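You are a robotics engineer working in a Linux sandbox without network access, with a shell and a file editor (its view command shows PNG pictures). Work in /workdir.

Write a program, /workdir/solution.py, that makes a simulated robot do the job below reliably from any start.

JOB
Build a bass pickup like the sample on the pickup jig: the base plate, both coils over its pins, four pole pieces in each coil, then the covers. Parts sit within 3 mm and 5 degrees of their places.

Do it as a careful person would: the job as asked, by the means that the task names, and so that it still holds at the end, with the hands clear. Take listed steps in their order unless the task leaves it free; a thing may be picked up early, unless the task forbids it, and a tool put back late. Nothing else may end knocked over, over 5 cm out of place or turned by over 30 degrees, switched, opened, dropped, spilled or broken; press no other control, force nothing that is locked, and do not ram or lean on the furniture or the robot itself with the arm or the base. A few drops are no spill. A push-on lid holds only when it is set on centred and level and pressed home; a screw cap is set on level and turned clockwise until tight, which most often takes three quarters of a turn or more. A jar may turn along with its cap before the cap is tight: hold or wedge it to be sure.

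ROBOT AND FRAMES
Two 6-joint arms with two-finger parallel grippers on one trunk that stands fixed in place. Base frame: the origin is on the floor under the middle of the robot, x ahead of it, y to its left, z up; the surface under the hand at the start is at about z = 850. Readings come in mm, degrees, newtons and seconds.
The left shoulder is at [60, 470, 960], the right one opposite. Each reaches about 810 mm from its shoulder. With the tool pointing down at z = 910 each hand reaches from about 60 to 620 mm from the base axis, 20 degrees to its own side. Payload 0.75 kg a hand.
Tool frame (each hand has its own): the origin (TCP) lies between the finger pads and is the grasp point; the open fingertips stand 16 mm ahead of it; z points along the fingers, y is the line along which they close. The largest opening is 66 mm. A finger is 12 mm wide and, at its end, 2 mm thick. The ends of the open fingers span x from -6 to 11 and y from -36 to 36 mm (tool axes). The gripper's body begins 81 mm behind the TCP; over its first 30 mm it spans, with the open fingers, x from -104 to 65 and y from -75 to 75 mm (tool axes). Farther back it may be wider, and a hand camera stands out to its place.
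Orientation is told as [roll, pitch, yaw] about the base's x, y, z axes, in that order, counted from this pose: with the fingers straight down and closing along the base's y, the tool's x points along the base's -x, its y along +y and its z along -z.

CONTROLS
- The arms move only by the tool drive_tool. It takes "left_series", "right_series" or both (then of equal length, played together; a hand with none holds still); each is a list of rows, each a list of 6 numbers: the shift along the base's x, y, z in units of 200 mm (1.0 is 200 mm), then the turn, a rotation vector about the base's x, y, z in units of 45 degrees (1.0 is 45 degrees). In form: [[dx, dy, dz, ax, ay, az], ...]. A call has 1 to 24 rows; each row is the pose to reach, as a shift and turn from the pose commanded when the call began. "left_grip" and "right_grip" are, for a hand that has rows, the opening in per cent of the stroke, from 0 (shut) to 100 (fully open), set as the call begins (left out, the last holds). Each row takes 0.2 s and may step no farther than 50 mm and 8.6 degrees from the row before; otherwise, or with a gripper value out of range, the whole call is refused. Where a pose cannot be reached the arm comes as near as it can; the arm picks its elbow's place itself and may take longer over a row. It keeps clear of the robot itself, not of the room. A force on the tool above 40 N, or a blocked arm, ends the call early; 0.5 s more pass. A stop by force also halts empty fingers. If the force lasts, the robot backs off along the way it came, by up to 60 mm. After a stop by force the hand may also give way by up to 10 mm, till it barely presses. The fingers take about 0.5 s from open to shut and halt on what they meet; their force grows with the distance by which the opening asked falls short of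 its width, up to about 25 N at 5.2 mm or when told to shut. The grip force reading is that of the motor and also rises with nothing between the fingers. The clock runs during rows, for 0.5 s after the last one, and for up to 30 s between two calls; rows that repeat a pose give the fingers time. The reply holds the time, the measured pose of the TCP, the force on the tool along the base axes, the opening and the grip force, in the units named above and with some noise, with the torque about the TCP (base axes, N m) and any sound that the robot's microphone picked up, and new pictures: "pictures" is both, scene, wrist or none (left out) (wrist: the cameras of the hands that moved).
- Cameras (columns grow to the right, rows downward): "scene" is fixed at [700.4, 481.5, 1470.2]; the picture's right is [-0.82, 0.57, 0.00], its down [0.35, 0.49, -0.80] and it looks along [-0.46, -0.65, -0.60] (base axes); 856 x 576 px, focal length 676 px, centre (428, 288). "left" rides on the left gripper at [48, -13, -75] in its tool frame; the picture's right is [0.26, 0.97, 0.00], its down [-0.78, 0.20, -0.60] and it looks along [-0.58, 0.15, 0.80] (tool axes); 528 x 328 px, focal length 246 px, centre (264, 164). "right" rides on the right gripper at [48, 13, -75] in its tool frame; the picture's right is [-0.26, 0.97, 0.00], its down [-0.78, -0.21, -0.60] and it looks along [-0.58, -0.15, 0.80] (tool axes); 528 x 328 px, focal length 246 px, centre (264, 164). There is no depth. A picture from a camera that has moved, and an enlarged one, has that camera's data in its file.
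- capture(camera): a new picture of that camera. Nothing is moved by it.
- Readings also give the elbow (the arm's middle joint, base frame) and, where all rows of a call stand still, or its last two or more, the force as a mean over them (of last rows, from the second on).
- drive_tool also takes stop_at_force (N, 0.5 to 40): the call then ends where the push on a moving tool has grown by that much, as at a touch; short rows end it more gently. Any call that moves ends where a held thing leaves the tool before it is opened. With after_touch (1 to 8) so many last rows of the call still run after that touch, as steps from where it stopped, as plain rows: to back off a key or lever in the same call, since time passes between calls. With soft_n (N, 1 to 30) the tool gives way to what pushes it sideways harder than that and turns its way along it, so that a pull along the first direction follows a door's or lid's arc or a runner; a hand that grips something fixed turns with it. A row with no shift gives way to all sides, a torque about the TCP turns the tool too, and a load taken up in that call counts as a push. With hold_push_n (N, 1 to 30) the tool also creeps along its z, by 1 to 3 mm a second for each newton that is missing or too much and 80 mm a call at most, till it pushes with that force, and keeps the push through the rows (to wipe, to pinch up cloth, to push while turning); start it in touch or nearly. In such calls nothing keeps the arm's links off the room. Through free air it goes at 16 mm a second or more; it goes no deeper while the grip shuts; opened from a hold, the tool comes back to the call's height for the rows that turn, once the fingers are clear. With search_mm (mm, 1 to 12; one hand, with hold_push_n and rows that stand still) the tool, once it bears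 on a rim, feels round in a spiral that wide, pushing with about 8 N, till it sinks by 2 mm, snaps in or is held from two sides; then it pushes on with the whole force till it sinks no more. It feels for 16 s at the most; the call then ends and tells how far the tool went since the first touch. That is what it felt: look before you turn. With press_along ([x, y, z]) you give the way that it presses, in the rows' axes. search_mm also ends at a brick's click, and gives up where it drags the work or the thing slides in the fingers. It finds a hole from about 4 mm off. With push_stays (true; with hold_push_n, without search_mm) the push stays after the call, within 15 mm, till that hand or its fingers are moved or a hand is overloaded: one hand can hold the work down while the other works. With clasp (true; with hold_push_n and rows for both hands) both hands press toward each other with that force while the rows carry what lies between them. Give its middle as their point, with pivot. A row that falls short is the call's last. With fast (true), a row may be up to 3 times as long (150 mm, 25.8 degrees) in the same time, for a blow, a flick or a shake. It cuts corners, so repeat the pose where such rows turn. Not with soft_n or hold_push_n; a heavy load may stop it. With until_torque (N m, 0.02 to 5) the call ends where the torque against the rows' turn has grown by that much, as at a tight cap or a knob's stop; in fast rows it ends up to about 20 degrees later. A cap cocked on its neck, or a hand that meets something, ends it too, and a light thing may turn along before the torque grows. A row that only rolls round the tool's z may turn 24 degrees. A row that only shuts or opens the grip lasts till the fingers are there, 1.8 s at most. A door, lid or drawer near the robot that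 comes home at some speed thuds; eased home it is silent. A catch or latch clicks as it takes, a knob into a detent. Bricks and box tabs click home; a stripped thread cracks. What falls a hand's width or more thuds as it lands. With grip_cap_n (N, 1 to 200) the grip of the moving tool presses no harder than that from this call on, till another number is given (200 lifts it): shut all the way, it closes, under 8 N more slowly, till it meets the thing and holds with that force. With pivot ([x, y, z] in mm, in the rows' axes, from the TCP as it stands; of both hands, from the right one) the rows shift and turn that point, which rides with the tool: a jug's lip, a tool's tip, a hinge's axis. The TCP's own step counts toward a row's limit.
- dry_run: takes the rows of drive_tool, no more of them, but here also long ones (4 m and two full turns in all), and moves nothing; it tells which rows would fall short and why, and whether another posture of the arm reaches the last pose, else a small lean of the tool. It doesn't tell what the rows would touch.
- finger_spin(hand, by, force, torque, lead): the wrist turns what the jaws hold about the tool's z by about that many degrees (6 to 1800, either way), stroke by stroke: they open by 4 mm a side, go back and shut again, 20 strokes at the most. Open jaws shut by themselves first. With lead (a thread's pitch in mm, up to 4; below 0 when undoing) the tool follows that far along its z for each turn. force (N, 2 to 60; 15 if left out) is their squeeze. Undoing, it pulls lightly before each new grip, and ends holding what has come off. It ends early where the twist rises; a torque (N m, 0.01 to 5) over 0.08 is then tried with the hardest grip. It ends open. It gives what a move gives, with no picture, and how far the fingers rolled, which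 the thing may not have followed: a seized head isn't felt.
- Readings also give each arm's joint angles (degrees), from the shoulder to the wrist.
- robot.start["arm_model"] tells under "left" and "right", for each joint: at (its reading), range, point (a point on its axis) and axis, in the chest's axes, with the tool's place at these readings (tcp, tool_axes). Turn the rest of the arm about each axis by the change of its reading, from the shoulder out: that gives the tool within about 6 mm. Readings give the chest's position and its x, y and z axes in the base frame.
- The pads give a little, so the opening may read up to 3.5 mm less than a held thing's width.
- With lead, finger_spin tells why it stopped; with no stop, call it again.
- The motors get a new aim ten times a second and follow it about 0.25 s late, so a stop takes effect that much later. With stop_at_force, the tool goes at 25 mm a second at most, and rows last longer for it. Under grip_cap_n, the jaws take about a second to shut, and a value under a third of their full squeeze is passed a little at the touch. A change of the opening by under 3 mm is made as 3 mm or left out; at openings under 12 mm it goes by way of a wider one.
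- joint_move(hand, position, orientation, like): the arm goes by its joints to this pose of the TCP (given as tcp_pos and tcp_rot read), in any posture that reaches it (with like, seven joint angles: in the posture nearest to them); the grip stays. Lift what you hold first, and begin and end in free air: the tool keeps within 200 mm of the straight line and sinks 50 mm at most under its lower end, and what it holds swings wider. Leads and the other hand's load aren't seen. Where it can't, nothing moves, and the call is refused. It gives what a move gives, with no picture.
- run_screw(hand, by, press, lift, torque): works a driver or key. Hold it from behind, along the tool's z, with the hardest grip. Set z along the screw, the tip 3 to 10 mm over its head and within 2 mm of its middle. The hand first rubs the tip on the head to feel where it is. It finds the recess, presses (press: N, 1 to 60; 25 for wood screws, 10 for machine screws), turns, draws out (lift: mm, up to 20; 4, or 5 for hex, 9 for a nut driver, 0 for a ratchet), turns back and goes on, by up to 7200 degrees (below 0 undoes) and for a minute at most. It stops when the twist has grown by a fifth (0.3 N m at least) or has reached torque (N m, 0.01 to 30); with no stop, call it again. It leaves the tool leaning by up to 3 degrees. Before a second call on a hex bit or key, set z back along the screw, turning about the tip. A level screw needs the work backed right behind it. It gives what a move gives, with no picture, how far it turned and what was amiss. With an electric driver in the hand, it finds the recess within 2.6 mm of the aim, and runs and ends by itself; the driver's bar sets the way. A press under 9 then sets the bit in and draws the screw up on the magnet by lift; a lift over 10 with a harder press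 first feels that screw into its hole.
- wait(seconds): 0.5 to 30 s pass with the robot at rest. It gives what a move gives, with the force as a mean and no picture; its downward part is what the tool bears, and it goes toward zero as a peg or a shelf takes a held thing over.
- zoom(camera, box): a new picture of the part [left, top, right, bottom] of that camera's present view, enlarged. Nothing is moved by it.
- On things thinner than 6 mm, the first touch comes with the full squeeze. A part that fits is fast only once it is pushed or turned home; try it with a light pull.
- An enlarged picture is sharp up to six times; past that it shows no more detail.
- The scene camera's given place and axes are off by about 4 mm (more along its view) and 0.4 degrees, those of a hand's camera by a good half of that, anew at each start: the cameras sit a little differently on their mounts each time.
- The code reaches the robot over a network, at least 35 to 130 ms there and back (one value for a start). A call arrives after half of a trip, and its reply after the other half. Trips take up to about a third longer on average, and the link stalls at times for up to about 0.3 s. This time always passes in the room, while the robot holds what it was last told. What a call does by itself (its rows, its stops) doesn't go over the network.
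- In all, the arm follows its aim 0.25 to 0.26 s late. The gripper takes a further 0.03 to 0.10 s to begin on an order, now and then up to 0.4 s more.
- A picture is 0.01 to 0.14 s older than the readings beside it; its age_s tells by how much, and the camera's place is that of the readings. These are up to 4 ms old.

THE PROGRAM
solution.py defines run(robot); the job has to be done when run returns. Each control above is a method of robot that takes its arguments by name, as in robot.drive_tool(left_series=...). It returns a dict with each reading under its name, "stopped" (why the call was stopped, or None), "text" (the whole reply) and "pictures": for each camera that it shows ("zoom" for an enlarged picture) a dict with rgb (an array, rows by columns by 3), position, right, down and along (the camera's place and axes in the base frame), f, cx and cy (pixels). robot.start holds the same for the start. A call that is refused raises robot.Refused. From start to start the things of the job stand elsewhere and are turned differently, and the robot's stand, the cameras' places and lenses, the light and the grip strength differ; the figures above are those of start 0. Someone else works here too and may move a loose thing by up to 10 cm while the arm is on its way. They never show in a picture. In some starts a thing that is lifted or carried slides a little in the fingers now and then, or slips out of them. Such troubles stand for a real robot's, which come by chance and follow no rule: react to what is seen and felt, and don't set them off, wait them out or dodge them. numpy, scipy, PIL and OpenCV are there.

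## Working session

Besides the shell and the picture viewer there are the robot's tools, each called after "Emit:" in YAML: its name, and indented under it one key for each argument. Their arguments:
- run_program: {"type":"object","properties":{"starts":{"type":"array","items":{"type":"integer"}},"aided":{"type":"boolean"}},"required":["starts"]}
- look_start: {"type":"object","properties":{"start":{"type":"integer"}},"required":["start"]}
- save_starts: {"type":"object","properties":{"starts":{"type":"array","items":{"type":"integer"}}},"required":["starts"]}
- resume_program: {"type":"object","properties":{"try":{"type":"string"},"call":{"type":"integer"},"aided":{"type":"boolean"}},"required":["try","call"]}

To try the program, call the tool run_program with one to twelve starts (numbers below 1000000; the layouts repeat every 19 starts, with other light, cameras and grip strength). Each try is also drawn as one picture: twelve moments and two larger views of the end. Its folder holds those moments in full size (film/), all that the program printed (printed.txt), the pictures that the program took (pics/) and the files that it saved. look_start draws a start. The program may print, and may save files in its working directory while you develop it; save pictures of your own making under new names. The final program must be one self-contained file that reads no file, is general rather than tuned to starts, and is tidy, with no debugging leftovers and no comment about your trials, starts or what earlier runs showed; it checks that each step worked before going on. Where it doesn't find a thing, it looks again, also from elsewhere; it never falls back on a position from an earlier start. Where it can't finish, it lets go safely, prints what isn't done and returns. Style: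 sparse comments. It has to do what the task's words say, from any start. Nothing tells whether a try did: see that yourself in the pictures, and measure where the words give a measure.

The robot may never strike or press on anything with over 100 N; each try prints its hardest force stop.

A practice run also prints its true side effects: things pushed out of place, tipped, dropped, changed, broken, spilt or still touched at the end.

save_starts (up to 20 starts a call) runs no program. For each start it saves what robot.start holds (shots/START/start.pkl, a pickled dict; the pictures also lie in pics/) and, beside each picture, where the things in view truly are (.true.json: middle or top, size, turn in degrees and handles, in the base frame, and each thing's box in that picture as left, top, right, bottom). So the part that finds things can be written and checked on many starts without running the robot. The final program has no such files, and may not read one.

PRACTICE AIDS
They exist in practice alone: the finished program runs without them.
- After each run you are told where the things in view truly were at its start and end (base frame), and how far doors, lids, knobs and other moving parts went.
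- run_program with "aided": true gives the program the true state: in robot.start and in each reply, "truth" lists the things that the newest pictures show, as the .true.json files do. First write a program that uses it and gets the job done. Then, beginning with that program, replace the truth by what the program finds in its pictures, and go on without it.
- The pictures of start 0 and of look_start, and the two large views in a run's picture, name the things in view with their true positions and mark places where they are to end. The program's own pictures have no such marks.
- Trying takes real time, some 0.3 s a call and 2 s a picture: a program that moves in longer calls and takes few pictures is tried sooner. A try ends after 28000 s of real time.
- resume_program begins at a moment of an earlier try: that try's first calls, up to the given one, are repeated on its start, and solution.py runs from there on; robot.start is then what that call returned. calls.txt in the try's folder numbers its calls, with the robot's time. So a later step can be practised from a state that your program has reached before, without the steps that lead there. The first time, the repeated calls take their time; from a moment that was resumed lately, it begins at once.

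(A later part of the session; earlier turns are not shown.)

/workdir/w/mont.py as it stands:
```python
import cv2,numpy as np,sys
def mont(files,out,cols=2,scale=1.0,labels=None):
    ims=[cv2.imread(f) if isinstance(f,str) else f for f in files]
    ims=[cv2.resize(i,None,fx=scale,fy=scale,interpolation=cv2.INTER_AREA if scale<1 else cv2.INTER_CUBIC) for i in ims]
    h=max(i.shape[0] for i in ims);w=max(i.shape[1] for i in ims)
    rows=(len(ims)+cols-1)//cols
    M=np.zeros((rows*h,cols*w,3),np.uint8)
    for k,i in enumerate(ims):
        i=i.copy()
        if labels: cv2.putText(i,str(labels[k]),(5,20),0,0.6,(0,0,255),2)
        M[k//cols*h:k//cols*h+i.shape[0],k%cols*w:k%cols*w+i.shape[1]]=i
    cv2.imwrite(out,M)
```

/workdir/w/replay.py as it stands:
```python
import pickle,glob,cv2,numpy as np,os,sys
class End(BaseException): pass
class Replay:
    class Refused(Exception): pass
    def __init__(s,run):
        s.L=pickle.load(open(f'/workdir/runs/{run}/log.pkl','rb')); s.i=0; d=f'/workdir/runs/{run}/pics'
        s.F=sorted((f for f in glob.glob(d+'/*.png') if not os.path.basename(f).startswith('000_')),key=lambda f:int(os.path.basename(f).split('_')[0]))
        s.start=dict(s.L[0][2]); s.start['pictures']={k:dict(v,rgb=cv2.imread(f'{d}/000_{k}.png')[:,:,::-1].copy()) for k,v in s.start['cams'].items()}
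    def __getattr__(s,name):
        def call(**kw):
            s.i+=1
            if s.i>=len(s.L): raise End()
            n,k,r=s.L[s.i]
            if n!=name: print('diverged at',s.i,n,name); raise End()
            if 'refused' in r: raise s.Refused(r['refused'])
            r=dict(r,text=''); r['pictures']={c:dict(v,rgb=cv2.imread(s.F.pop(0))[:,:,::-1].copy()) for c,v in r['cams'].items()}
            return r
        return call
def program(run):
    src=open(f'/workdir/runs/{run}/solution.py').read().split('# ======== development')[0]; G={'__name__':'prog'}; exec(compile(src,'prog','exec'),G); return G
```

```bash
cd /workdir; grep -v '      move' runs/016_start49/trace.txt | grep -B14 -A3 'MISHAP the coil is not where' | grep -v TRUE| head -48 | cut -c1-190; echo; grep -v '      move' runs/016_start44/trace.txt | grep -B4 'no coil' | cut -c1-190;  grep  'detect coil.*\*' runs/016_start44/trace.txt | cut -c1-190
```

```text
[277 1158s] EXAMINE coil [270. 330. 860.] 55 0
[280 1178s]   detect coil (218,284,50 t87)0.17 (207,273,24 t85)0.16 (206,271,35 t85)0.15 (207,273,17 t85)0.15 hints 0
[280 1178s] EXAMINE coil [360. 330. 860.] 55 0
[283 1202s]   detect coil (409,244,19 t68)0.13 (320,253,25 t69)0.11 (403,244,20 t62)0.10 (319,254,28 t110)0.10 hints 0
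[283 1202s] EXAMINE coil [450. 330. 860.] 55 0
[286 1228s]   detect coil (516,354,13 t53)0.13 (511,313,22 t57)0.13 (523,330,2 t55)0.12 (510,292,21 t55)0.12 hints 0
[286 1228s] ROUTE coil [582.8  -2.  867.8] yaw 92.7 tilt 62.3 cost 17.1 right spot [ 307. -220.  881.] yaw 0.0 tilt 90.0
[290 1253s]     grip r 26.0 -> 26.0
[292 1254s]    match coil q 0.27 n 116 chi 2 [-1.4 -1.4 -0.3] [ 0.  -0.2  0.5]
[292 1254s]    match coil+ q 0.34 n 109 chi 607 [-2.3 -0.4  0.6] [-7.7  0.8 -5.2]
[292 1254s] MISHAP the coil is not where it was
[292 1254s] SEARCH coil [589.04  -2.03 871.04]
[292 1254s] EXAMINE coil [589.  -2. 860.] 50 -60
[295 1258s]     grip r 66.0 -> 66.0
--
[356 1488s] ROUTE coil [575.1  -2.4 878. ] yaw 93.5 tilt 53.2 cost 13.2 right spot [ 308. -213.  881.] yaw 0.0 tilt 90.0
[360 1506s]     grip r 26.0 -> 26.0
[362 1507s]    match coil q 0.29 n 109 chi 9 [-0.   0.2 -3.4] [ 0.2 -0.   0.4]
[362 1507s]    match coil+ q 0.32 n 111 chi 133 [-0.6 -2.3 -3.3] [ 0.1 -0.4 -7. ]
[362 1507s] MISHAP the coil is not where it was
[362 1507s] SEARCH coil [580.72  -2.39 882.22]
[362 1507s] EXAMINE coil [581.  -2. 860.] 50 -35
[365 1512s]     grip r 66.0 -> 66.0
--
[416 1688s] ROUTE coil [579.9 -28.2 871.9] yaw 89.1 tilt 61.1 cost 11.7 right spot [ 308. -213.  881.] yaw 0.0 tilt 90.0
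[419 1712s]     grip r 26.0 -> 26.0
[421 1713s]    match coil q 0.34 n 113 chi 5 [ 0.  -1.7 -0.7] [ 0.2 -0.  -1.2]
[421 1713s]    match coil+ q 0.40 n 112 chi 104 [-1.4 -1.  -0.7] [-3.3  0.2  1.5]
[421 1713s] MISHAP the coil is not where it was
[421 1713s] SEARCH coil [585.99 -28.28 875.3 ]
[421 1713s] EXAMINE coil [586. -28. 860.] 50 -10
[424 1717s]     grip r 66.0 -> 66.0
--
[489 1955s] ROUTE coil [621.6 -72.8 865.7] yaw 177.7 tilt 62.8 cost 12.8 right spot [ 308. -213.  881.] yaw 0.0 tilt 90.0
[492 1973s]     grip r 26.0 -> 26.0
[494 1974s]    match coil q 0.12 n 112 chi 5 [ 0.6 -1.2  1.5] [-0.1  0.2 -0.4]
[494 1974s]    match coil+ q 0.19 n 121 chi 1093 [-0.8 -2.2 -0.3] [ 6.6  0.4 15.4]
[494 1974s] MISHAP the coil is not where it was
[494 1974s] SEARCH coil [621.66 -66.55 868.89]
[494 1974s] EXAMINE coil [622. -67. 860.] 50 -60
[497 1978s]     grip r 66.0 -> 66.0
--
[508 2029s] ROUTE coil [590.4 -31.6 854. ] yaw 97.1 tilt 65.7 cost 14.8 right spot [ 308. -227.  862.] yaw 179.7 tilt 90.0
[511 2049s]     grip r 26.0 -> 26.0
[513 2050s]    match coil q 0.27 n 96 chi 1 [-0.2 -0.1  0.6] [-0.1 -0.  -0.1]
[513 2050s]    match coil+ q 0.36 n 113 chi 1418 [-0.9  1.6  2.1] [ -7.5   1.  -18.2]
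[513 2050s] MISHAP the coil is not where it was
[513 2050s] SEARCH coil [596.75 -31.58 856.89]

[308 1180s]   TRUE [486.0, -369.0, 857.0] yaw 54.0 tilt 0
[308 1180s] EXAMINE coil [540. 330. 860.] 55 0
[311 1202s]   detect coil (613,361,22 t51)0.16 (604,355,34 t51)0.16 (610,269,27 t53)0.14 (627,271,2 t52)0.14 hints 0
[311 1202s]   TRUE [486.0, -369.0, 857.0] yaw 54.0 tilt 0
[311 1202s] MISHAP no coil is within reach
[36 47s]   detect coil *(571,-248,7 t0)0.72 *(481,-368,7 t0)0.71 (569,-224,7 t0)0.32 (413,-125,27 t0)0.22 (639,-409,7 t0)0.18 (647,-359,7 t0)0.15 hints 0
[183 312s]   detect coil *(482,-381,18 t0)0.73 (482,-381,17 t0)0.73 (482,-381,17 t0)0.73 (482,-380,17 t2)0.71 hints 0
[207 364s]   detect coil *(481,-389,7 t0)0.65 (497,-373,7 t0)0.27 (404,66,20 t0)0.22 (644,-408,7 t0)0.18 (653,-357,7 t0)0.18 hints 1
[214 393s]   detect coil *(483,-380,17 t2)0.67 (483,-380,17 t1)0.66 (482,-380,19 t2)0.66 (482,-380,19 t3)0.65 hints 1
[321 1224s]   detect coil *(482,-389,7 t0)0.65 (499,-373,7 t0)0.27 (404,66,20 t0)0.20 (646,-408,7 t0)0.18 (654,-357,7 t0)0.17 hints 1
[454 1885s]   detect coil *(484,-381,20 t0)0.44 (485,-380,21 t0)0.44 (485,-382,17 t3)0.41 (449,-470,36 t47)0.24 hints 0
[477 1919s]   detect coil *(498,-363,19 t1)0.43 (498,-363,19 t1)0.43 (498,-363,19 t1)0.43 (498,-363,19 t1)0.43 hints 0
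[493 1953s]   detect coil *(488,-368,6 t0)0.61 (488,-369,7 t0)0.61 (488,-368,7 t0)0.60 (488,-368,7 t0)0.60 hints 0
```

```bash
cd /workdir; for s in 47 51; do echo == $s; grep -E 'DROP|TRUE|ROUTE|MISHAP|SEARCH|PLACED|SET DOWN|cpu|detect co.*\*' runs/016_start$s/trace.txt | cut -c1-130 | uniq -f2 | awk '!/TRUE/ || prev!~/TRUE/ {print} {prev=$0}' | tail -n +5 | head -62; done
```

```text
== 47
[78 91s] ROUTE coil [ 340.8 -233.6  850. ] yaw 69.8 tilt 0.0 cost 2.9 right goal [403.9 -16.2 873. ] yaw 90.1 tilt 0.1
[96 111s] DROP coil on sample [470. -96. 850.] parallel True roll 0
[97 112s] MISHAP the coil is not in the fingers
[98 114s] SEARCH coil [473.3  -96.47 922.93]
[102 118s]   TRUE [449.0, -89.0, 862.0] yaw 119.0 tilt 90
[108 164s]   detect coil *(454,-84,11 t89)0.66 (454,-84,12 t90)0.66 (454,-84,12 t89)0.66 (454,-84,12 t90)0.66 hints 0
[108 164s]   TRUE [449.0, -89.0, 862.0] yaw 119.0 tilt 90
[108 164s] ROUTE coil [448.2 -87.4 861.8] yaw 119.1 tilt 90.0 cost 11.1 right spot [ 388. -219.  862.] yaw -179.8 tilt 90.0
[124 206s] MISHAP the coil is not in the fingers
[128 209s] SEARCH coil [453.59 -83.96 890.58]
[132 213s]   TRUE [459.0, -80.0, 864.0] yaw 101.0 tilt 52
[138 254s]   detect coil *(463,-75,11 t51)0.57 (430,-25,13 t106)0.22 (432,-31,18 t74)0.17 (432,-31,18 t73)0.17 hints 0
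[138 254s]   TRUE [459.0, -80.0, 864.0] yaw 101.0 tilt 52
[138 254s] ROUTE coil [468.8 -74.  856.8] yaw -78.4 tilt 51.8 cost inf
[138 254s] ROUTE coil [ 548.5 -237.2  850. ] yaw 34.3 tilt 0.0 cost 3.1 right goal [405.3 -15.8 873.3] yaw 90.3 tilt 0.1
[154 291s] DROP coil on cover [ 460. -350.  850.] parallel True roll 0
[155 292s] MISHAP the coil is not in the fingers
[156 294s] SEARCH coil [ 459.7  -350.36  923.21]
[160 298s]   detect coil *(411,-357,7 t0)0.50 (411,-357,7 t0)0.46 (401,-336,7 t0)0.24 (400,-335,5 t1)0.20 hints 0
[160 298s]   TRUE [407.0, -361.0, 857.0] yaw -65.0 tilt 180
[160 298s] ROUTE coil [468.5 -74.1 856.6] yaw -78.4 tilt 51.7 cost inf
[160 298s] ROUTE coil [ 411.4 -357.   850. ] yaw 114.9 tilt 0.0 cost 3.1 right goal [405.1 -15.8 873.2] yaw 90.2 tilt 0.1
[196 336s] PLACED coil [ 0.34 -0.08]
[196 336s] ROUTE coil [468.6 -74.2 856.7] yaw -78.4 tilt 51.7 cost inf
[196 336s] MISHAP no coil is within reach
[196 336s] SEARCH coil [463.2  -75.37 860.99]
[201 346s]   TRUE [459.0, -80.0, 864.0] yaw 101.0 tilt 52
[207 396s]   detect coil *(463,-75,11 t51)0.57 (463,-75,11 t51)0.57 (463,-75,11 t51)0.57 (444,-86,29 t78)0.20 hints 0
[207 396s]   TRUE [459.0, -80.0, 864.0] yaw 101.0 tilt 52
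[207 396s] ROUTE coil [468.8 -73.9 856.7] yaw -78.2 tilt 51.3 cost inf
[207 396s] MISHAP no coil is within reach
[207 396s] SEARCH coil [463.43 -75.09 861.1 ]
[210 417s]   TRUE [459.0, -80.0, 864.0] yaw 101.0 tilt 52
[216 461s]   detect coil *(463,-75,11 t51)0.55 (429,-24,9 t106)0.22 (430,-42,14 t69)0.17 (432,-35,19 t72)0.16 hints 0
[216 461s]   TRUE [459.0, -80.0, 864.0] yaw 101.0 tilt 52
[216 461s] ROUTE coil [468.7 -74.  856.7] yaw -78.3 tilt 51.8 cost inf
[216 461s] MISHAP no coil is within reach
[216 461s] SEARCH coil [463.31 -75.21 861.07]
[219 489s]   TRUE [459.0, -80.0, 864.0] yaw 101.0 tilt 52
[225 543s]   detect coil *(463,-75,11 t51)0.59 (463,-75,11 t51)0.59 (463,-74,10 t51)0.58 (463,-74,9 t51)0.58 hints 0
[225 543s]   TRUE [459.0, -80.0, 864.0] yaw 101.0 tilt 52
[225 543s] ROUTE coil [469.  -74.2 857.1] yaw -78.1 tilt 51.3 cost inf
[225 543s] MISHAP no coil is within reach
[225 543s] SEARCH coil [463.71 -75.38 861.47]
[228 576s]   TRUE [459.0, -80.0, 864.0] yaw 101.0 tilt 52
[234 619s]   detect coil *(463,-75,10 t51)0.58 (463,-75,10 t51)0.58 (463,-75,11 t51)0.58 (427,-37,-1 t101)0.17 hints 0
[234 619s]   TRUE [459.0, -80.0, 864.0] yaw 101.0 tilt 52
[234 619s] ROUTE coil [468.9 -73.9 856.4] yaw -78.2 tilt 51.3 cost inf
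[234 619s] MISHAP no coil is within reach
[235 650s] cpu 438
== 51
[77 417s] ROUTE plate [360.1 -31.5 863.5] yaw 90.4 tilt 0.1 cost 0.4 right goal [ 383.1 -248.5  870.1] yaw 90.4 tilt 0.1
[121 491s] PLACED plate [0.44 0.02]
[121 491s] ROUTE coil [ 550.9 -401.5  850. ] yaw 161.6 tilt 0.0 cost 0.1 right goal [ 404.6 -217.1  873.3] yaw 90.8 tilt 0.1
[141 512s] DROP coil on jig [ 378. -156.  850.] parallel False roll 0
[142 512s] MISHAP the coil is not in the fingers
[143 515s] SEARCH coil [ 377.82 -156.58  922.04]
[147 519s]   TRUE [345.0, -129.0, 862.0] yaw 174.0 tilt 90
[153 574s]   detect coil *(345,-125,11 t90)0.74 (346,-127,12 t90)0.74 (345,-125,12 t90)0.74 (345,-125,12 t90)0.74 hints 0
[153 574s]   TRUE [345.0, -129.0, 862.0] yaw 174.0 tilt 90
[153 574s] ROUTE coil [ 344.9 -132.3  861.9] yaw 174.6 tilt 90.0 cost 10.3 right spot [ 512.9 -399.   881. ] yaw 0.0 tilt 90.0
[183 623s] SEARCH coil [ 508. -404.  881.]
[187 628s]   TRUE [504.0, -410.0, 881.0] yaw 135.0 tilt 90
[193 673s]   detect coil *(508,-403,30 t90)0.63 (508,-403,31 t90)0.63 (508,-403,31 t90)0.63 (508,-403,31 t90)0.63 hints 0
[193 673s]   TRUE [504.0, -410.0, 881.0] yaw 135.0 tilt 90
[193 673s] ROUTE coil [ 513.1 -398.4  881. ] yaw -37.7 tilt 90.0 cost 3.6 right spot [ 420. -412.  850.] yaw 90.4 tilt 0.0
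[226 728s] SEARCH coil [ 420. -412.  857.]
[231 735s]   TRUE [417.0, -418.0, 867.0] yaw -90.0 tilt 19
[237 792s]   detect coil *(421,-413,17 t18)0.65 (421,-413,17 t18)0.65 (421,-413,17 t18)0.65 (421,-413,17 t18)0.65 hints 0
[237 792s]   TRUE [417.0, -418.0, 867.0] yaw -90.0 tilt 19
[237 792s] ROUTE coil [ 421.3 -410.8  860.8] yaw 90.9 tilt 18.8 cost 0.3 right goal [ 404.8 -215.4  873.7] yaw 90.6 tilt 0.1
[255 832s] DROP coil on sample [ 485. -232.  850.] parallel False roll 0
[256 833s] MISHAP the coil is not in the fingers
[257 836s] SEARCH coil [ 484.52 -233.3   919.74]
[262 840s]   detect coil *(465,-217,13 t10)0.47 (465,-217,7 t0)0.31 (441,-219,7 t0)0.19 (440,-220,9 t4)0.17 hints 0
[262 840s]   TRUE [462.0, -222.0, 863.0] yaw 7.0 tilt 11
[262 840s] ROUTE coil [ 466.5 -216.9  856.2] yaw 7.4 tilt 10.6 cost 0.2 right goal [ 404.8 -215.5  873.7] yaw 90.6 tilt 0.1
[306 882s] PLACED coil [1.18 0.07]
[306 882s] ROUTE coil [ 356.9 -481.7  849.9] yaw 69.0 tilt 0.0 cost 0.2 right goal [ 371.4 -275.9  873.8] yaw 90.9 tilt 0.1
[354 926s] PLACED coil [0.11 0.01]
[354 926s] ROUTE cover [ 581.8 -153.7  885.8] yaw -77.8 tilt 105.7 cost 12.0 right spot [ 390.2 -446.3  884. ] yaw 0.0 tilt 90.0
[363 938s] ROUTE cover [ 588.5 -152.5  889.3] yaw -86.1 tilt 93.4 cost 10.9 right spot [ 401.8 -457.7  865. ] yaw -134.6 tilt 90.0
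[374 955s] MISHAP the cover is not in the fingers
[378 958s] SEARCH cover [ 576.71 -157.24  890.67]
[382 963s]   TRUE [437.0, -379.0, 858.0] yaw 10.0 tilt 0
[446 1485s]   detect cover *(653,-197,8 t123)0.44 (636,-194,32 t56)0.43 (644,-194,21 t123)0.37 (641,-223,26 t123)0.36 hints 0
[446 1485s]   TRUE [437.0, -379.0, 858.0] yaw 10.0 tilt 0
[446 1485s] ROUTE cover [ 660.2 -197.5  862.7] yaw -51.8 tilt 123.9 cost inf
[446 1485s] ROUTE cover [ 464.2 -499.9  849.9] yaw 65.6 tilt 0.1 cost 0.3 right goal [ 405.6 -215.5  873.6] yaw 90.4 tilt 0.1
[463 1524s] DROP cover on jig [ 421. -305.  851.] parallel False roll 0
[464 1525s] MISHAP the cover is not in the fingers
[465 1527s] SEARCH cover [ 420.26 -303.9   923.75]
[469 1531s]   detect cover *(440,-374,8 t0)0.51 (451,-291,8 t0)0.49 (441,-374,8 t1)0.46 (450,-290,8 t0)0.45 hints 0
[469 1531s]   TRUE [447.0, -295.0, 858.0] yaw -86.0 tilt 0
[469 1531s] ROUTE cover [ 660.2 -197.5  862.7] yaw -51.8 tilt 123.9 cost inf
[469 1531s] ROUTE cover [ 440.9 -374.8  850. ] yaw 10.1 tilt 0.0 cost 0.1 right goal [ 405.8 -215.5  873.6] yaw 90.5 tilt 0.1
[485 1552s] DROP cover on jig [ 436. -187.  851.] parallel True roll 0
[486 1552s] MISHAP the cover is not in the fingers
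[487 1555s] SEARCH cover [ 435.14 -185.76  923.83]
[491 1559s]   TRUE [465.0, -188.0, 863.0] yaw 90.0 tilt 159
[494 1580s]   detect cover *(436,-186,34 t83)0.53 (467,-184,13 t157)0.49 (467,-184,13 t157)0.49 (467,-184,13 t157)0.49 hints 0
[494 1580s]   TRUE [465.0, -188.0, 863.0] yaw 90.0 tilt 159
[494 1580s] ROUTE cover [ 428.5 -186.8  883.6] yaw 90.5 tilt 84.0 cost 12.0 right spot [ 438.3 -449.8  884. ] yaw 0.0 tilt 90.0
[501 1605s] MISHAP the cover is not where it was
[501 1605s] SEARCH cover [ 436.45 -186.6   884.5 ]
[506 1610s]   TRUE [465.0, -188.0, 863.0] yaw 90.0 tilt 159
[509 1635s]   detect cover *(467,-184,13 t158)0.80 (467,-184,13 t158)0.79 (467,-184,13 t158)0.79 (467,-184,13 t158)0.79 hints 0
[509 1635s]   TRUE [465.0, -188.0, 863.0] yaw 90.0 tilt 159
[509 1635s] ROUTE cover [ 464.9 -184.2  870.9] yaw 90.3 tilt 158.4 cost 11.9 right spot [ 401.7 -454.2  884. ] yaw 0.0 tilt 90.0
[542 1692s] SEARCH cover [ 396. -460.  884.]
[546 1697s]   TRUE [390.0, -463.0, 884.0] yaw -136.0 tilt 90
[552 1749s]   detect cover *(395,-459,34 t90)0.95 (395,-458,34 t90)0.95 (395,-458,34 t90)0.95 (395,-458,34 t90)0.95 hints 0
[552 1749s]   TRUE [390.0, -463.0, 884.0] yaw -136.0 tilt 90
```

```bash
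cd /workdir; grep -v '      move\|match\|TRUE' runs/016_start51/trace.txt | awk -F'[][ ]' '$2<=77' | cut -c1-170 | head -70; grep -v '      move\|TRUE' runs/016_start51/trace.txt | awk -F'[][ ]' '$2>=354 && $2<=400' | cut -c1-170
```

```text
[8 4s]   detect jig *(382,-254,10 t0)0.47 (402,-260,10 t0)0.38 (377,-237,10 t0)0.35 hints 0
[8 4s]   detect sample *(506,-252,27 t0)0.45 (510,-252,27 t0)0.31 (420,-347,27 t0)0.29 (485,-370,27 t0)0.21 (420,-347,27 t0)0.20 hints 0
[8 4s]   detect holder *(492,-54,6 t0)0.67 (492,-15,7 t0)0.43 (490,-95,7 t0)0.41 hints 0
[8 4s]   detect plate *(359,-37,15 t0)0.60 (382,-252,14 t0)0.37 (625,-125,14 t0)0.24 hints 0
[8 4s]   detect rest *(355,-41,6 t0)0.54 hints 0
[10 20s]     grip l 66.0 -> 66.1
[12 21s] fingers left True q 0.67 [ 42.27 -11.16 -88.41]
[20 31s] calibrated True left off [-1.14  0.21 -0.49  1.96  1.32  2.36] sag [ 0.12 -0.01  0.04] mount [ 0.17 -0.1  -0.04] [ 0.09 -0.    0.05] lead [ 0.01  0.    0.13  0.0
[23 36s]     grip r 66.0 -> 66.1
[25 37s] fingers right True q 0.71 [ 45.63  12.73 -90.73]
[33 47s] calibrated True right off [ 0.05 -0.64  0.6   1.34 -1.3   2.9 ] sag [ 0.19  0.05 -0.03] mount [ 0.4  -0.2   0.06] [-0.04  0.11  0.06] lead [ 0.01  0.01 -0.03  0.
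[33 47s]   detect cover *(462,-497,8 t0)0.67 (472,-476,8 t0)0.38 (453,-518,8 t0)0.36 (549,-396,8 t0)0.31 (359,-475,8 t0)0.24 hints 3
[33 47s]   detect coil *(547,-403,6 t0)0.67 *(354,-481,6 t0)0.62 (363,-458,7 t0)0.33 (569,-409,7 t0)0.33 (640,-338,7 t0)0.20 (651,-315,7 t0)0.14 hints 0
[33 47s]   detect pole *(425,-19,9 t0)0.50 *(378,99,9 t0)0.49 *(295,-17,9 t0)0.48 *(297,48,9 t0)0.45 *(418,61,9 t0)0.44 *(515,-107,17 t0)0.42 *(308,85,9 t0)0.42 *(475,-10
[33 47s] SEARCH cover None
[40 59s]   detect cover (534,8,19 t0)0.28 (675,-328,8 t0)0.23 (665,-349,8 t0)0.22 (608,-139,8 t0)0.22 (374,-258,28 t0)0.18 hints 4
[40 59s] EXAMINE cover [534.   9. 869.] 25 0
[43 68s]   detect cover (526,13,43 t50)0.41 (527,18,41 t129)0.40 (534,-10,-3 t123)0.37 (531,36,36 t129)0.35 hints 4
[43 68s] EXAMINE cover [534.   9. 869.] 25 70
[46 99s]   detect cover (534,-4,39 t55)0.35 (535,-4,37 t124)0.35 (566,-15,22 t124)0.33 (566,-15,22 t55)0.33 hints 3
[46 99s] EXAMINE cover [534.   9. 869.] 25 -70
[49 132s]   detect cover (558,-3,11 t112)0.41 (522,-3,20 t102)0.34 (522,-3,20 t103)0.34 (522,-2,21 t77)0.33 hints 4
[49 132s] EXAMINE cover [ 676. -328.  858.] 25 0
[53 168s]   detect cover (706,-297,29 t137)0.20 (694,-311,-3 t127)0.18 (695,-311,-3 t127)0.18 (712,-351,1 t81)0.14 hints 1
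[53 168s] EXAMINE cover [ 676. -328.  858.] 25 70
[56 198s]   detect cover (660,-302,-1 t90)0.21 (655,-301,6 t84)0.13 (655,-304,11 t87)0.13 (657,-299,2 t92)0.13 hints 1
[56 198s] EXAMINE cover [ 676. -328.  858.] 25 -70
[59 228s]   detect cover (628,-334,11 t90)0.23 (627,-337,20 t91)0.23 (627,-332,16 t88)0.23 (627,-338,17 t88)0.22 hints 2
[59 228s] EXAMINE cover [ 666. -349.  858.] 25 0
[62 260s]   detect cover (716,-348,-1 t101)0.27 (630,-348,0 t110)0.18 (716,-348,-2 t78)0.17 (710,-348,6 t78)0.16 hints 1
[62 260s] EXAMINE cover [ 666. -349.  858.] 25 70
[65 293s]   detect cover (628,-356,15 t90)0.24 (628,-357,15 t90)0.24 (628,-356,12 t86)0.23 (684,-320,25 t116)0.21 hints 2
[65 293s] EXAMINE cover [ 666. -349.  858.] 25 -70
[68 326s]   detect cover (627,-344,10 t85)0.23 (656,-335,14 t102)0.21 (627,-346,9 t94)0.21 (628,-340,19 t100)0.20 hints 2
[68 326s] EXAMINE cover [ 608. -139.  858.] 25 0
[71 357s]   detect cover (659,-183,2 t134)0.38 (658,-183,3 t45)0.36 (635,-187,26 t134)0.34 (654,-183,3 t123)0.34 hints 6
[71 357s] EXAMINE cover [ 608. -139.  858.] 25 70
[74 387s]   detect cover (578,-169,43 t92)0.33 (581,-157,15 t90)0.33 (578,-167,49 t92)0.33 (578,-129,33 t92)0.32 hints 4
[74 387s] EXAMINE cover [ 608. -139.  858.] 25 -70
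[77 417s]   detect cover *(570,-155,32 t105)0.43 (648,-183,8 t55)0.39 (576,-139,10 t74)0.32 (592,-125,2 t64)0.24 hints 0
[77 417s] known jig [ 383.  -248.5  850.1] yaw 90.4 tilt 0.1
[77 417s] known sample [ 511.5 -245.4  850.1] yaw -89.8 tilt 0.3
[77 417s] known holder [495.6 -47.  850. ] yaw 87.8 tilt 0.1
[77 417s] known plate [360.1 -31.5 863.5] yaw 90.4 tilt 0.1
[77 417s] known rest [358.8 -32.6 849.9] yaw 90.1 tilt 0.2
[77 417s] known cover [ 461.  -498.4  850. ] yaw 65.4 tilt 0.0
[77 417s] known coil [ 546.  -402.9  850. ] yaw 161.3 tilt 0.0
[77 417s] known coil [ 353.7 -481.5  850. ] yaw 68.8 tilt 0.0
[77 417s] known pole [423.7 -19.4 850. ] yaw -0.0 tilt 0.0
[77 417s] known pole [376.8  98.9 850. ] yaw 0.0 tilt 0.0
[77 417s] known pole [294. -18. 850.] yaw 0.0 tilt 0.0
[77 417s] known pole [295.4  48.5 850. ] yaw 0.0 tilt 0.0
[77 417s] known pole [416.5  61.3 850. ] yaw 0.0 tilt 0.0
[77 417s] known pole [ 513.5 -107.7  857.9] yaw 87.7 tilt 0.1
[77 417s] known pole [306.4  84.9 850. ] yaw 0.0 tilt 0.0
[77 417s] known pole [ 473.3 -106.4  858. ] yaw 87.7 tilt 0.1
[77 417s] known cover [ 578.5 -155.8  884.5] yaw -77.9 tilt 105.3
[77 417s] ROUTE plate [360.1 -31.5 863.5] yaw 90.4 tilt 0.1 cost 0.4 right goal [ 383.1 -248.5  870.1] yaw 90.4 tilt 0.1
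[354 926s]    match jig q 0.64 n 75 chi 1 [ 0.   0.1 -0.3] [ 0.1 -0.  -0. ]
[354 926s]    match plate q 0.55 n 78 chi 1 [-0.  -0.2 -0.1] [ 0.  0. -0.]
[354 926s]    match coil q 0.69 n 109 chi 0 [ 0.1 -0.1  0. ] [-0.1  0.   0. ]
[354 926s]    match coil q 0.67 n 146 chi 0 [-0.1  0.1  0.1] [0. 0. 0.]
[354 926s]    match coil q 0.67 n 146 chi 0 [-0.1  0.1  0. ] [0. 0. 0.]
[354 926s] PLACED coil [0.11 0.01]
[354 926s] ROUTE cover [ 581.8 -153.7  885.8] yaw -77.8 tilt 105.7 cost 12.0 right spot [ 390.2 -446.3  884. ] yaw 0.0 tilt 90.0
[357 934s]     grip r 28.3 -> 28.6
[359 935s]    match cover q 0.13 n 136 chi 1 [0.  0.2 0. ] [-0.  -0.1 -0.3]
[359 935s]    match cover+ q 0.49 n 126 chi 952 [-0.8 -0.7 -3.6] [-4.2 -3.8 -9.1]
[363 938s]    match cover q 0.05 n 135 chi 2 [ 0.  -0.3  0.4] [-0.1  0.1 -0.3]
[363 938s]    match cover+ q 0.47 n 122 chi 1571 [-1.5  1.1 -4.2] [-4.7 -4.7  1.9]
[363 938s] NOT PICKED
[363 938s] ROUTE cover [ 588.5 -152.5  889.3] yaw -86.1 tilt 93.4 cost 10.9 right spot [ 401.8 -457.7  865. ] yaw -134.6 tilt 90.0
[367 948s]    match cover q 0.23 n 53 chi 8 [ 0.3 -0.1  1.6] [ 0.1 -0.1 -0. ]
[367 948s]    match cover+ q 0.49 n 53 chi 83 [-0.3 -0.   1.1] [1.7 1.3 2.1]
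[370 950s]    match cover q 0.16 n 75 chi 1 [-0.3 -0.5  0.2] [ 0.   0.  -1.4]
[370 950s]    match cover+ q 0.55 n 75 chi 202 [1.2 1.4 1.5] [ 1.6  1.2 13. ]
[374 955s]     grip r 0 -> 0.0
[374 955s] MISHAP the cover is not in the fingers
[375 956s]     grip r 14 -> 14.0
[378 958s] SEARCH cover [ 576.71 -157.24  890.67]
[378 958s] EXAMINE cover [ 577. -157.  860.] 50 -10
[380 962s]     grip r 66.0 -> 66.1
[382 963s]    match holder q 0.74 n 32 chi 4 [0.6 1.  0.4] [ 0.1 -0.1  0.1]
[382 963s]   detect cover (637,-186,29 t135)0.39 (634,-188,30 t49)0.39 (634,-188,30 t130)0.39 (634,-189,31 t130)0.39 hints 4
[382 963s] EXAMINE cover [ 637. -186.  880.] 25 25
[385 995s]   detect cover (617,-214,43 t60)0.32 (669,-204,-16 t60)0.30 (619,-209,38 t61)0.27 (663,-205,-5 t118)0.27 hints 4
[385 995s] EXAMINE cover [ 637. -186.  880.] 25 95
[388 1028s]   detect cover (656,-196,7 t74)0.25 (661,-183,17 t72)0.20 (653,-196,17 t74)0.20 (616,-218,39 t97)0.19 hints 1
[388 1028s] EXAMINE cover [ 637. -186.  880.] 25 -45
[391 1062s]   detect cover (662,-181,-2 t54)0.33 (662,-185,-2 t125)0.32 (661,-183,-2 t58)0.32 (613,-195,42 t121)0.32 hints 4
[398 1095s]   detect cover (418,-151,16 t0)0.27 (534,16,15 t0)0.25 (396,-151,16 t0)0.25 (677,-328,8 t0)0.23 (668,-346,8 t0)0.22 hints 2
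[398 1095s] EXAMINE cover [ 677. -328.  858.] 25 25
```

```bash
cd /workdir; grep -v 'TRUE' runs/016_start47/trace.txt | awk -F'[][ ]' '$2>=109 && $2<=124' | cut -c1-150; echo; grep -v 'TRUE' runs/016_start53/trace.txt | awk -F'[][ ]' '$2>=430 && $2<=447' | cut -c1-150; echo;  grep -v 'TRUE' runs/016_start44/trace.txt | awk -F'[][ ]' '($2>=738 && $2<=757)||($2>=776 && $2<=788)' | cut -c1-150
```

```text
[109 193s]       move r [454.3 -84.  918. ] miss [ 0.4 -0.8 -1.3] off 0.8 F [0.7, 0.6, 1.0] w 65.5
[110 194s]       move r [454.3 -84.  909.9] miss [ 0.  -0.3  0.2] off 0.3 F [-1.4, -0.8, 2.1] w 65.5
[111 194s]     grip r 26.0 -> 25.7
[113 196s]    match coil q 0.49 n 114 chi 5 [-1.  -0.3 -0.2] [-0.2  0.1 -0.1]
[113 196s]    match coil+ q 0.48 n 114 chi 5 [-1.  -0.4 -0.2] [-0.1  0.1 -0.1]
[114 197s]       move r [453.8 -84.5 882.8] miss [ 0.1 -0.1  0.6] off 0.1 F [0.0, 0.6, 1.3] w 25.7
[116 198s]    match coil q 0.50 n 114 chi 5 [-0.5 -0.2 -0.2] [-0.2 -0.   0.1]
[116 198s]    match coil+ q 0.50 n 114 chi 8 [-0.6 -0.3 -0.2] [-0.2 -0.  -0.1]
[117 199s]       move r [453.6 -84.8 875.8] miss [0.2 0.4 2.7] off 0.5 F [2.1, 1.4, 0.5] w 25.7
[118 200s]       move r [453.6 -84.8 875.8] miss [-0.2  0.8 -0.1] off 0.8 F [0.0, 0.5, 0.4] w 25.7
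[119 201s]       move r [453.6 -84.8 864.8] miss [0.7 0.2 0.5] off 0.7 F [0.7, 1.2, 2.1] w 25.7
[120 202s]       move r [453.6 -84.8 864.8] miss [0.3 0.1 0. ] off 0.3 F [6.3, 6.9, -1.2] w 25.7
[121 203s]     grip r 0 -> 13.7
[122 204s]       move r [453.3 -84.6 865. ] miss [ 0.  -0.  -0.4] off 0.0 F [2.5, 3.3, 0.6] w 13.7
[123 204s]       move r [453.3 -84.7 876.4] miss [-0.1  0.1 -0.2] off 0.2 F [5.2, 4.6, -2.7] w 13.7
[124 206s] STOPPED joint_move stopped (right hand): the held thing left the tool; the commanded pose is now the measured one
[124 206s] MISHAP the coil is not in the fingers

[430 764s]     grip r 42.0 -> 41.7
[432 765s]    match cover q 0.66 n 111 chi 1 [ 0.3 -0.1 -0.1] [ 0.2 -0.1  0. ]
[433 766s]       move r [ 412.4 -330.4  926.9] miss [-0.1 -0.9  0.3] off 0.9 F [1.0, 0.2, 1.4] w 41.7
[435 767s]    match cover q 0.62 n 111 chi 2 [ 0.4  0.1 -0.2] [-0.1 -0.   0. ]
[436 768s]       move r [ 412.5 -330.4  919.9] miss [-0.  -1.2 -0.4] off 1.2 F [0.1, -1.1, 2.1] w 41.7
[437 769s]       move r [ 412.5 -330.4  919.9] miss [-0.2 -0.5 -1.3] off 0.6 F [4.3, -0.6, -0.2] w 41.7
[438 770s]       move r [ 412.5 -330.4  908.9] miss [ 0.4 -0.4 -0.6] off 0.5 F [1.4, 0.1, 2.9] w 41.7
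[439 771s]     grip r 0 -> 29.2
[440 772s]       move r [ 412.8 -330.6  908.3] miss [-0.3 -0.3 -0.5] off 0.6 F [0.7, 0.6, -3.7] w 29.2
[441 772s]       move r [ 412.8 -330.6  919.7] miss [-0.1 -0.8 -0.7] off 1.1 F [-0.3, 0.1, -3.5] w 29.6
[442 773s]       move r [ 412.8 -330.6  933.7] miss [-0.6 -0.8 -1.2] off 1.2 F [0.4, 0.8, -4.1] w 29.2
[442 773s] picked [-23.8   0.    8.4] yaw 179.9 tilt 135.0
[443 774s]       move r [ 412.2 -331.4  975.8] miss [-0.5 -0.4 -1.2] off 0.7 F [0.5, -0.2, -2.8] w 29.2
[444 776s]       move r [ 409.9 -343.8  962.5] miss [-1.3 -0.9 -2. ] off 1.8 F [-1.7, -0.1, 0.9] w 29.2
[445 778s]       move r [ 412.1 -355.8  926.4] miss [ 1.4 -1.3 -1. ] off 2.3 F [-0.4, 0.1, 1.1] w 29.2
[446 779s]       move r [ 412.1 -355.8  874.4] miss [ 1.  -0.3  0.9] off 1.2 F [0.4, -0.3, 1.7] w 30.0
[447 780s] MISHAP the cover is not in the fingers

[738 2387s]       move r [ 476.5 -364.3  926.8] miss [ 0.2 -0.4 -0.1] off 0.4 F [-0.1, -0.1, 1.4] w 41.8
[740 2388s]    match cover q 0.56 n 108 chi 4 [0.3 0.2 0. ] [-0.   0.1 -0.2]
[741 2389s]       move r [ 476.5 -364.3  919.8] miss [-0.  -0.6 -0. ] off 0.6 F [1.9, -0.5, 3.7] w 41.8
[742 2390s]       move r [ 476.5 -364.3  908.8] miss [-0.4 -0.5 -0.2] off 0.7 F [1.5, 0.0, 2.7] w 41.8
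[743 2390s]       move r [ 476.5 -364.3  908.8] miss [ 0.5 -0.1 -0.9] off 0.6 F [-5.5, 0.2, 0.0] w 41.8
[744 2392s]     grip r 0 -> 29.2
[745 2393s]       move r [ 477.2 -364.3  908.6] miss [-0.3 -0.5 -0.5] off 0.7 F [0.1, -0.3, -3.2] w 29.2
[746 2393s]       move r [ 477.3 -364.3  920. ] miss [-0.6 -0.5 -1. ] off 0.9 F [0.5, -0.5, -2.6] w 29.2
[747 2394s]       move r [ 477.3 -364.3  934. ] miss [-0.4 -1.  -1.2] off 1.3 F [0.2, 0.7, -3.3] w 29.2
[747 2394s] picked [-24.2   0.    8.2] yaw -179.9 tilt 121.9
[748 2395s]       move r [ 476.9 -365.3  976.3] miss [-0.4 -0.7 -0.8] off 1.1 F [0.7, 1.3, -2.2] w 29.2
[749 2396s]       move r [ 452.9 -363.2  978.7] miss [ 0.1 -0.2 -1. ] off 0.2 F [-5.9, -0.3, -1.7] w 29.2
[750 2397s]       move r [ 447.3 -369.2  969.3] miss [ 0.2  0.2 -0.4] off 0.4 F [-5.4, -2.7, -1.7] w 29.2
[751 2399s]       move r [ 458.5 -364.5  950.6] miss [0.2 1.4 0.1] off 1.7 F [-5.7, -2.4, -0.6] w 29.2
[752 2400s]       move r [ 475.9 -339.8  926.2] miss [-1.1  1.7 -0.9] off 2.1 F [1.0, 0.6, 2.1] w 29.2
[753 2401s]       move r [ 475.9 -339.8  874.2] miss [-0.8  0.6  0.3] off 1.0 F [-0.9, 0.7, 2.1] w 29.2
[755 2402s]    in hand q 0.55 0.55 0.59 n 99 change [-0.4  0.1  0.3] [ 0.3 -2.3 -0.1] wide [ 0.3 -2.3 -0.1]
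[755 2402s]    match cover q 0.64 n 44 chi 1 [-0.2  0.4  0. ] [0.  0.1 0. ]
[755 2402s] MISHAP the cover cannot be put there as it is held
[756 2403s]       move r [ 475.1 -339.8  929.4] miss [ 0.2 -0.  -0.2] off 0.2 F [-0.3, 0.4, -2.8] w 29.2
[757 2404s]       move r [ 458.  -364.   954.2] miss [ 0.4 -1.5  0.3] off 1.6 F [0.8, 0.6, -2.7] w 29.2
[776 2421s]    match cover q 0.57 n 108 chi 5 [ 0.3 -0.2 -0.3] [-0.3  0.  -0.1]
[777 2422s]       move r [ 476.3 -364.9  919.7] miss [-0.4 -0.3  0.1] off 0.5 F [0.0, -0.8, 2.5] w 42.2
[778 2423s]       move r [ 476.2 -364.9  908.7] miss [-0.1 -0.3 -0.3] off 0.3 F [1.0, 0.3, 2.9] w 42.2
[779 2424s]     grip r 0 -> 29.2
[780 2424s]       move r [ 476.3 -365.   908.8] miss [-0.2 -0.4 -0.6] off 0.5 F [0.3, -0.3, -3.1] w 29.2
[781 2425s]       move r [ 476.3 -365.   920.2] miss [-0.9 -0.6 -0.7] off 1.2 F [0.4, 0.0, -3.0] w 29.2
[782 2426s]       move r [ 476.3 -365.   934.2] miss [ 0.2 -0.7 -0.4] off 0.8 F [0.6, 0.0, -2.7] w 29.2
[782 2426s] picked [-24.5   0.    8.3] yaw -179.8 tilt 121.9
[783 2427s]       move r [ 476.5 -365.7  976.6] miss [-0.1 -0.7 -1. ] off 0.9 F [0.2, -0.3, -2.5] w 29.2
[784 2428s]       move r [ 452.7 -363.5  978.7] miss [-0.1  0.1 -0.7] off 0.2 F [-6.0, -0.8, -2.2] w 29.2
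[785 2429s]       move r [ 447.  -369.4  969.3] miss [-0.   1.4 -1.1] off 1.6 F [-6.7, -2.2, -2.1] w 29.2
[786 2430s]       move r [ 458.1 -364.1  950.8] miss [-0.6  1.8 -0.1] off 2.1 F [-6.0, -2.5, -1.2] w 29.2
[787 2432s]       move r [ 475.9 -339.5  926.3] miss [-0.5  1.7 -1.2] off 1.9 F [-5.2, -4.0, 0.2] w 29.2
[788 2432s] MISHAP the cover is not in the fingers
```

```bash
cd /workdir; for d in runs/0*; do [ -f $d/trace.txt ] || continue; n=$(grep -c 'left the tool' $d/trace.txt); [ $n -gt 0 ] && echo "$d $(grep -A1 'left the tool' $d/trace.txt | grep MISHAP | sed 's/MISHAP the//; s/is not in the fingers//' | tr '\n' ' ')"; done; ls runs | cut -d_ -f1 | uniq -c | tr '\n' ' '
```

```text
runs/013_start20 
runs/014_start23 [115 169s]  coil  
runs/014_start40 [98 111s]  coil  
runs/016_start44 [110 202s]  plate  
runs/016_start47 [124 206s]  coil  
runs/016_start52 
      1 002       2 003       5 004       2 005       1 006       2 007      10 008       2 009       4 011       6 012      12 013      12 014      12 015       8 016 
```

```bash
cd /workdir; for d in runs/0*; do [ -f $d/trace.txt ] || continue; case $d in *015_*|*016_*) continue;; esac; l=$(grep 'not in the fingers' $d/trace.txt | sed 's/MISHAP the//; s/is not in the fingers//' | tr '\n' ' '); [ -n "$l" ] && echo "$d $l"; done; for r in 013_start20 014_start23 014_start40 016_start44 016_start52; do echo == $r; grep -B5 -A1 'left the tool' runs/$r/trace.txt | cut -c1-130; done
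```

```text
runs/009_start9 [102 104s]  plate  
runs/013_start20 [625 530s]  coil  
runs/014_start23 [115 169s]  coil  
runs/014_start40 [98 111s]  coil  
== 013_start20
[619 525s]     grip r 0 -> 23.6
[620 526s]       move r [ 516.2 -308.4  855.3] miss [-0.5 -0.3  0.4] off 0.6 F [0.2, -0.1, -1.9] w 23.6
[621 526s]       move r [ 516.2 -308.4  866.7] miss [ 0.1 -0.1 -0.2] off 0.2 F [2.2, 0.3, -4.9] w 23.6
[622 527s]       move r [ 516.2 -308.4  880.7] miss [0.3 0.1 0.7] off 0.4 F [1.8, -0.1, -3.2] w 24.1
[622 527s] picked [-0.9  0.   4.8] yaw 179.9 tilt 0.2
[623 528s] STOPPED joint_move stopped (right hand): the held thing left the tool; the commanded pose is now the measured one
[623 528s]       move r [ 516.5 -308.3  922.8] miss [  0.4   0.1 -40.9] off 0.5 F [3.8, 1.3, 1.4] w 0.0
== 014_start23
[111 166s]     grip r 0 -> 23.3
[112 166s]       move r [ 327.3 -364.5  856.5] miss [0.2 0.2 0.7] off 0.3 F [-0.4, -0.2, -2.7] w 23.3
[113 167s]       move r [ 327.3 -364.5  867.9] miss [0.6 0.  0. ] off 0.7 F [0.5, 0.4, -3.8] w 23.3
[114 168s]       move r [ 327.3 -364.5  881.9] miss [ 0.3  0.4 -0.5] off 0.6 F [0.8, -0.9, -3.2] w 23.3
[114 168s] picked [-0.6  0.   5.9] yaw -179.9 tilt 0.3
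[115 169s] STOPPED joint_move stopped (right hand): the held thing left the tool; the commanded pose is now the measured one
[115 169s] MISHAP the coil is not in the fingers
== 014_start40
[94 106s]       move r [ 327.1 -337.7  855.7] miss [0.2 0.  0.4] off 0.2 F [1.2, 0.0, -5.2] w 23.6
[95 107s]       move r [ 327.1 -337.7  867.1] miss [0.9 0.5 0.2] off 1.1 F [0.4, 0.7, -4.4] w 23.6
[96 108s]       move r [ 327.1 -337.7  881.1] miss [0.9 0.4 0.2] off 1.1 F [0.2, 0.0, -4.6] w 23.6
[96 108s] picked [0.4 0.  5.2] yaw -179.9 tilt 0.2
[97 109s]       move r [ 328.  -337.3  923.2] miss [0.2 0.1 0.1] off 0.3 F [0.7, 0.1, -3.6] w 23.6
[98 111s] STOPPED joint_move stopped (right hand): the held thing left the tool; the commanded pose is now the measured one
[98 111s] MISHAP the coil is not in the fingers
== 016_start44
[106 198s]       move r [401.7  77.  864.2] miss [-0.6 -0.6  0.2] off 0.9 F [-2.0, -1.1, 0.1] w 33.3
[107 199s]       move r [401.6  77.  875.6] miss [-1.2 -1.2 -6.3] off 1.8 F [1.2, 1.4, -3.7] w 33.3
[108 200s]       move r [401.6  77.  889.6] miss [-0.8 -1.8 -5.2] off 2.1 F [0.8, 1.4, -4.9] w 33.3
[108 200s] picked [ 33.1 -17.   -0.7] yaw 179.9 tilt 150.1
[109 201s]       move r [400.8  75.2 920.5] miss [-0.4 -0.7 -2.1] off 1.1 F [0.9, 2.6, -2.9] w 34.3
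[110 202s] STOPPED joint_move stopped (right hand): the held thing left the tool; the commanded pose is now the measured one
[110 202s] MISHAP the plate is not in the fingers
== 016_start52
[141 186s]       move r [ 280.8 -180.8  855.4] miss [ 0.1  0.  -0.1] off 0.2 F [0.5, 0.3, -4.4] w 23.4
[142 187s]       move r [ 280.8 -180.8  866.8] miss [ 0.1  1.  -0.6] off 1.1 F [0.2, 0.2, -4.5] w 23.4
[143 188s]       move r [ 280.8 -180.8  880.8] miss [ 0.3  0.4 -0.4] off 0.5 F [-0.2, 0.4, -3.4] w 23.4
[143 188s] picked [0.1 0.  4.9] yaw -180.0 tilt 179.9
[144 189s]       move r [ 281.1 -180.4  922.9] miss [-0.2  0.1 -0.2] off 0.3 F [0.0, 0.8, -3.5] w 24.0
[145 190s] STOPPED joint_move stopped (right hand): the held thing left the tool; the commanded pose is now the measured one
[145 190s] SOUND heard: thud
```

```bash
cd /workdir; cat w/t26.py; grep -v '      move' runs/016_start45/trace.txt | awk -F'[][ ]' '($2>=100 && $2<=142)' | grep 'match coil ' | cut -c1-80; cd w; python3 t26.py 016_start45 106 109 134 137
```

```text
from replay import *
from mont import mont
run=sys.argv[1]; rb=Replay(run); F=list(rb.F); M={}
n=0
for name,kw,r in rb.L[1:]:
    if 'refused' in r: continue
    n+=1
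    for c in r['cams']: M[n]=F.pop(0)
ns=[int(a) for a in sys.argv[2:]]
mont([M[n] for n in ns],'/workdir/w/m.png',3 if len(ns)>4 else 2,1.0 if len(ns)>4 else 1.4,ns)
[106 131s]    match coil q 0.67 n 146 chi 8 [ 0.4  1.2 -1.5] [ 0.1  0.2 -0. ]
[109 133s]    match coil q 0.68 n 146 chi 1 [-0.1 -0.  -0.1] [ 0.   0.2 -0. ]
[133 179s]    match coil q 0.68 n 146 chi 1 [0.4 0.  0.1] [ 0.  -0.  -0.1]
[136 181s]    match coil q 0.63 n 146 chi 0 [-0.1 -0.1 -0.1] [ 0.  -0.  -0.1]Traceback (most recent call last):
  File "/workdir/w/t26.py", line 10, in <module>
    mont([M[n] for n in ns],'/workdir/w/m.png',3 if len(ns)>4 else 2,1.0 if len(ns)>4 else 1.4,ns)
          ~^^^
KeyError: 134
```

```bash
cd /workdir/w; python3 t26.py 016_start45 106 109 133 136
```

```text
(no output)
```

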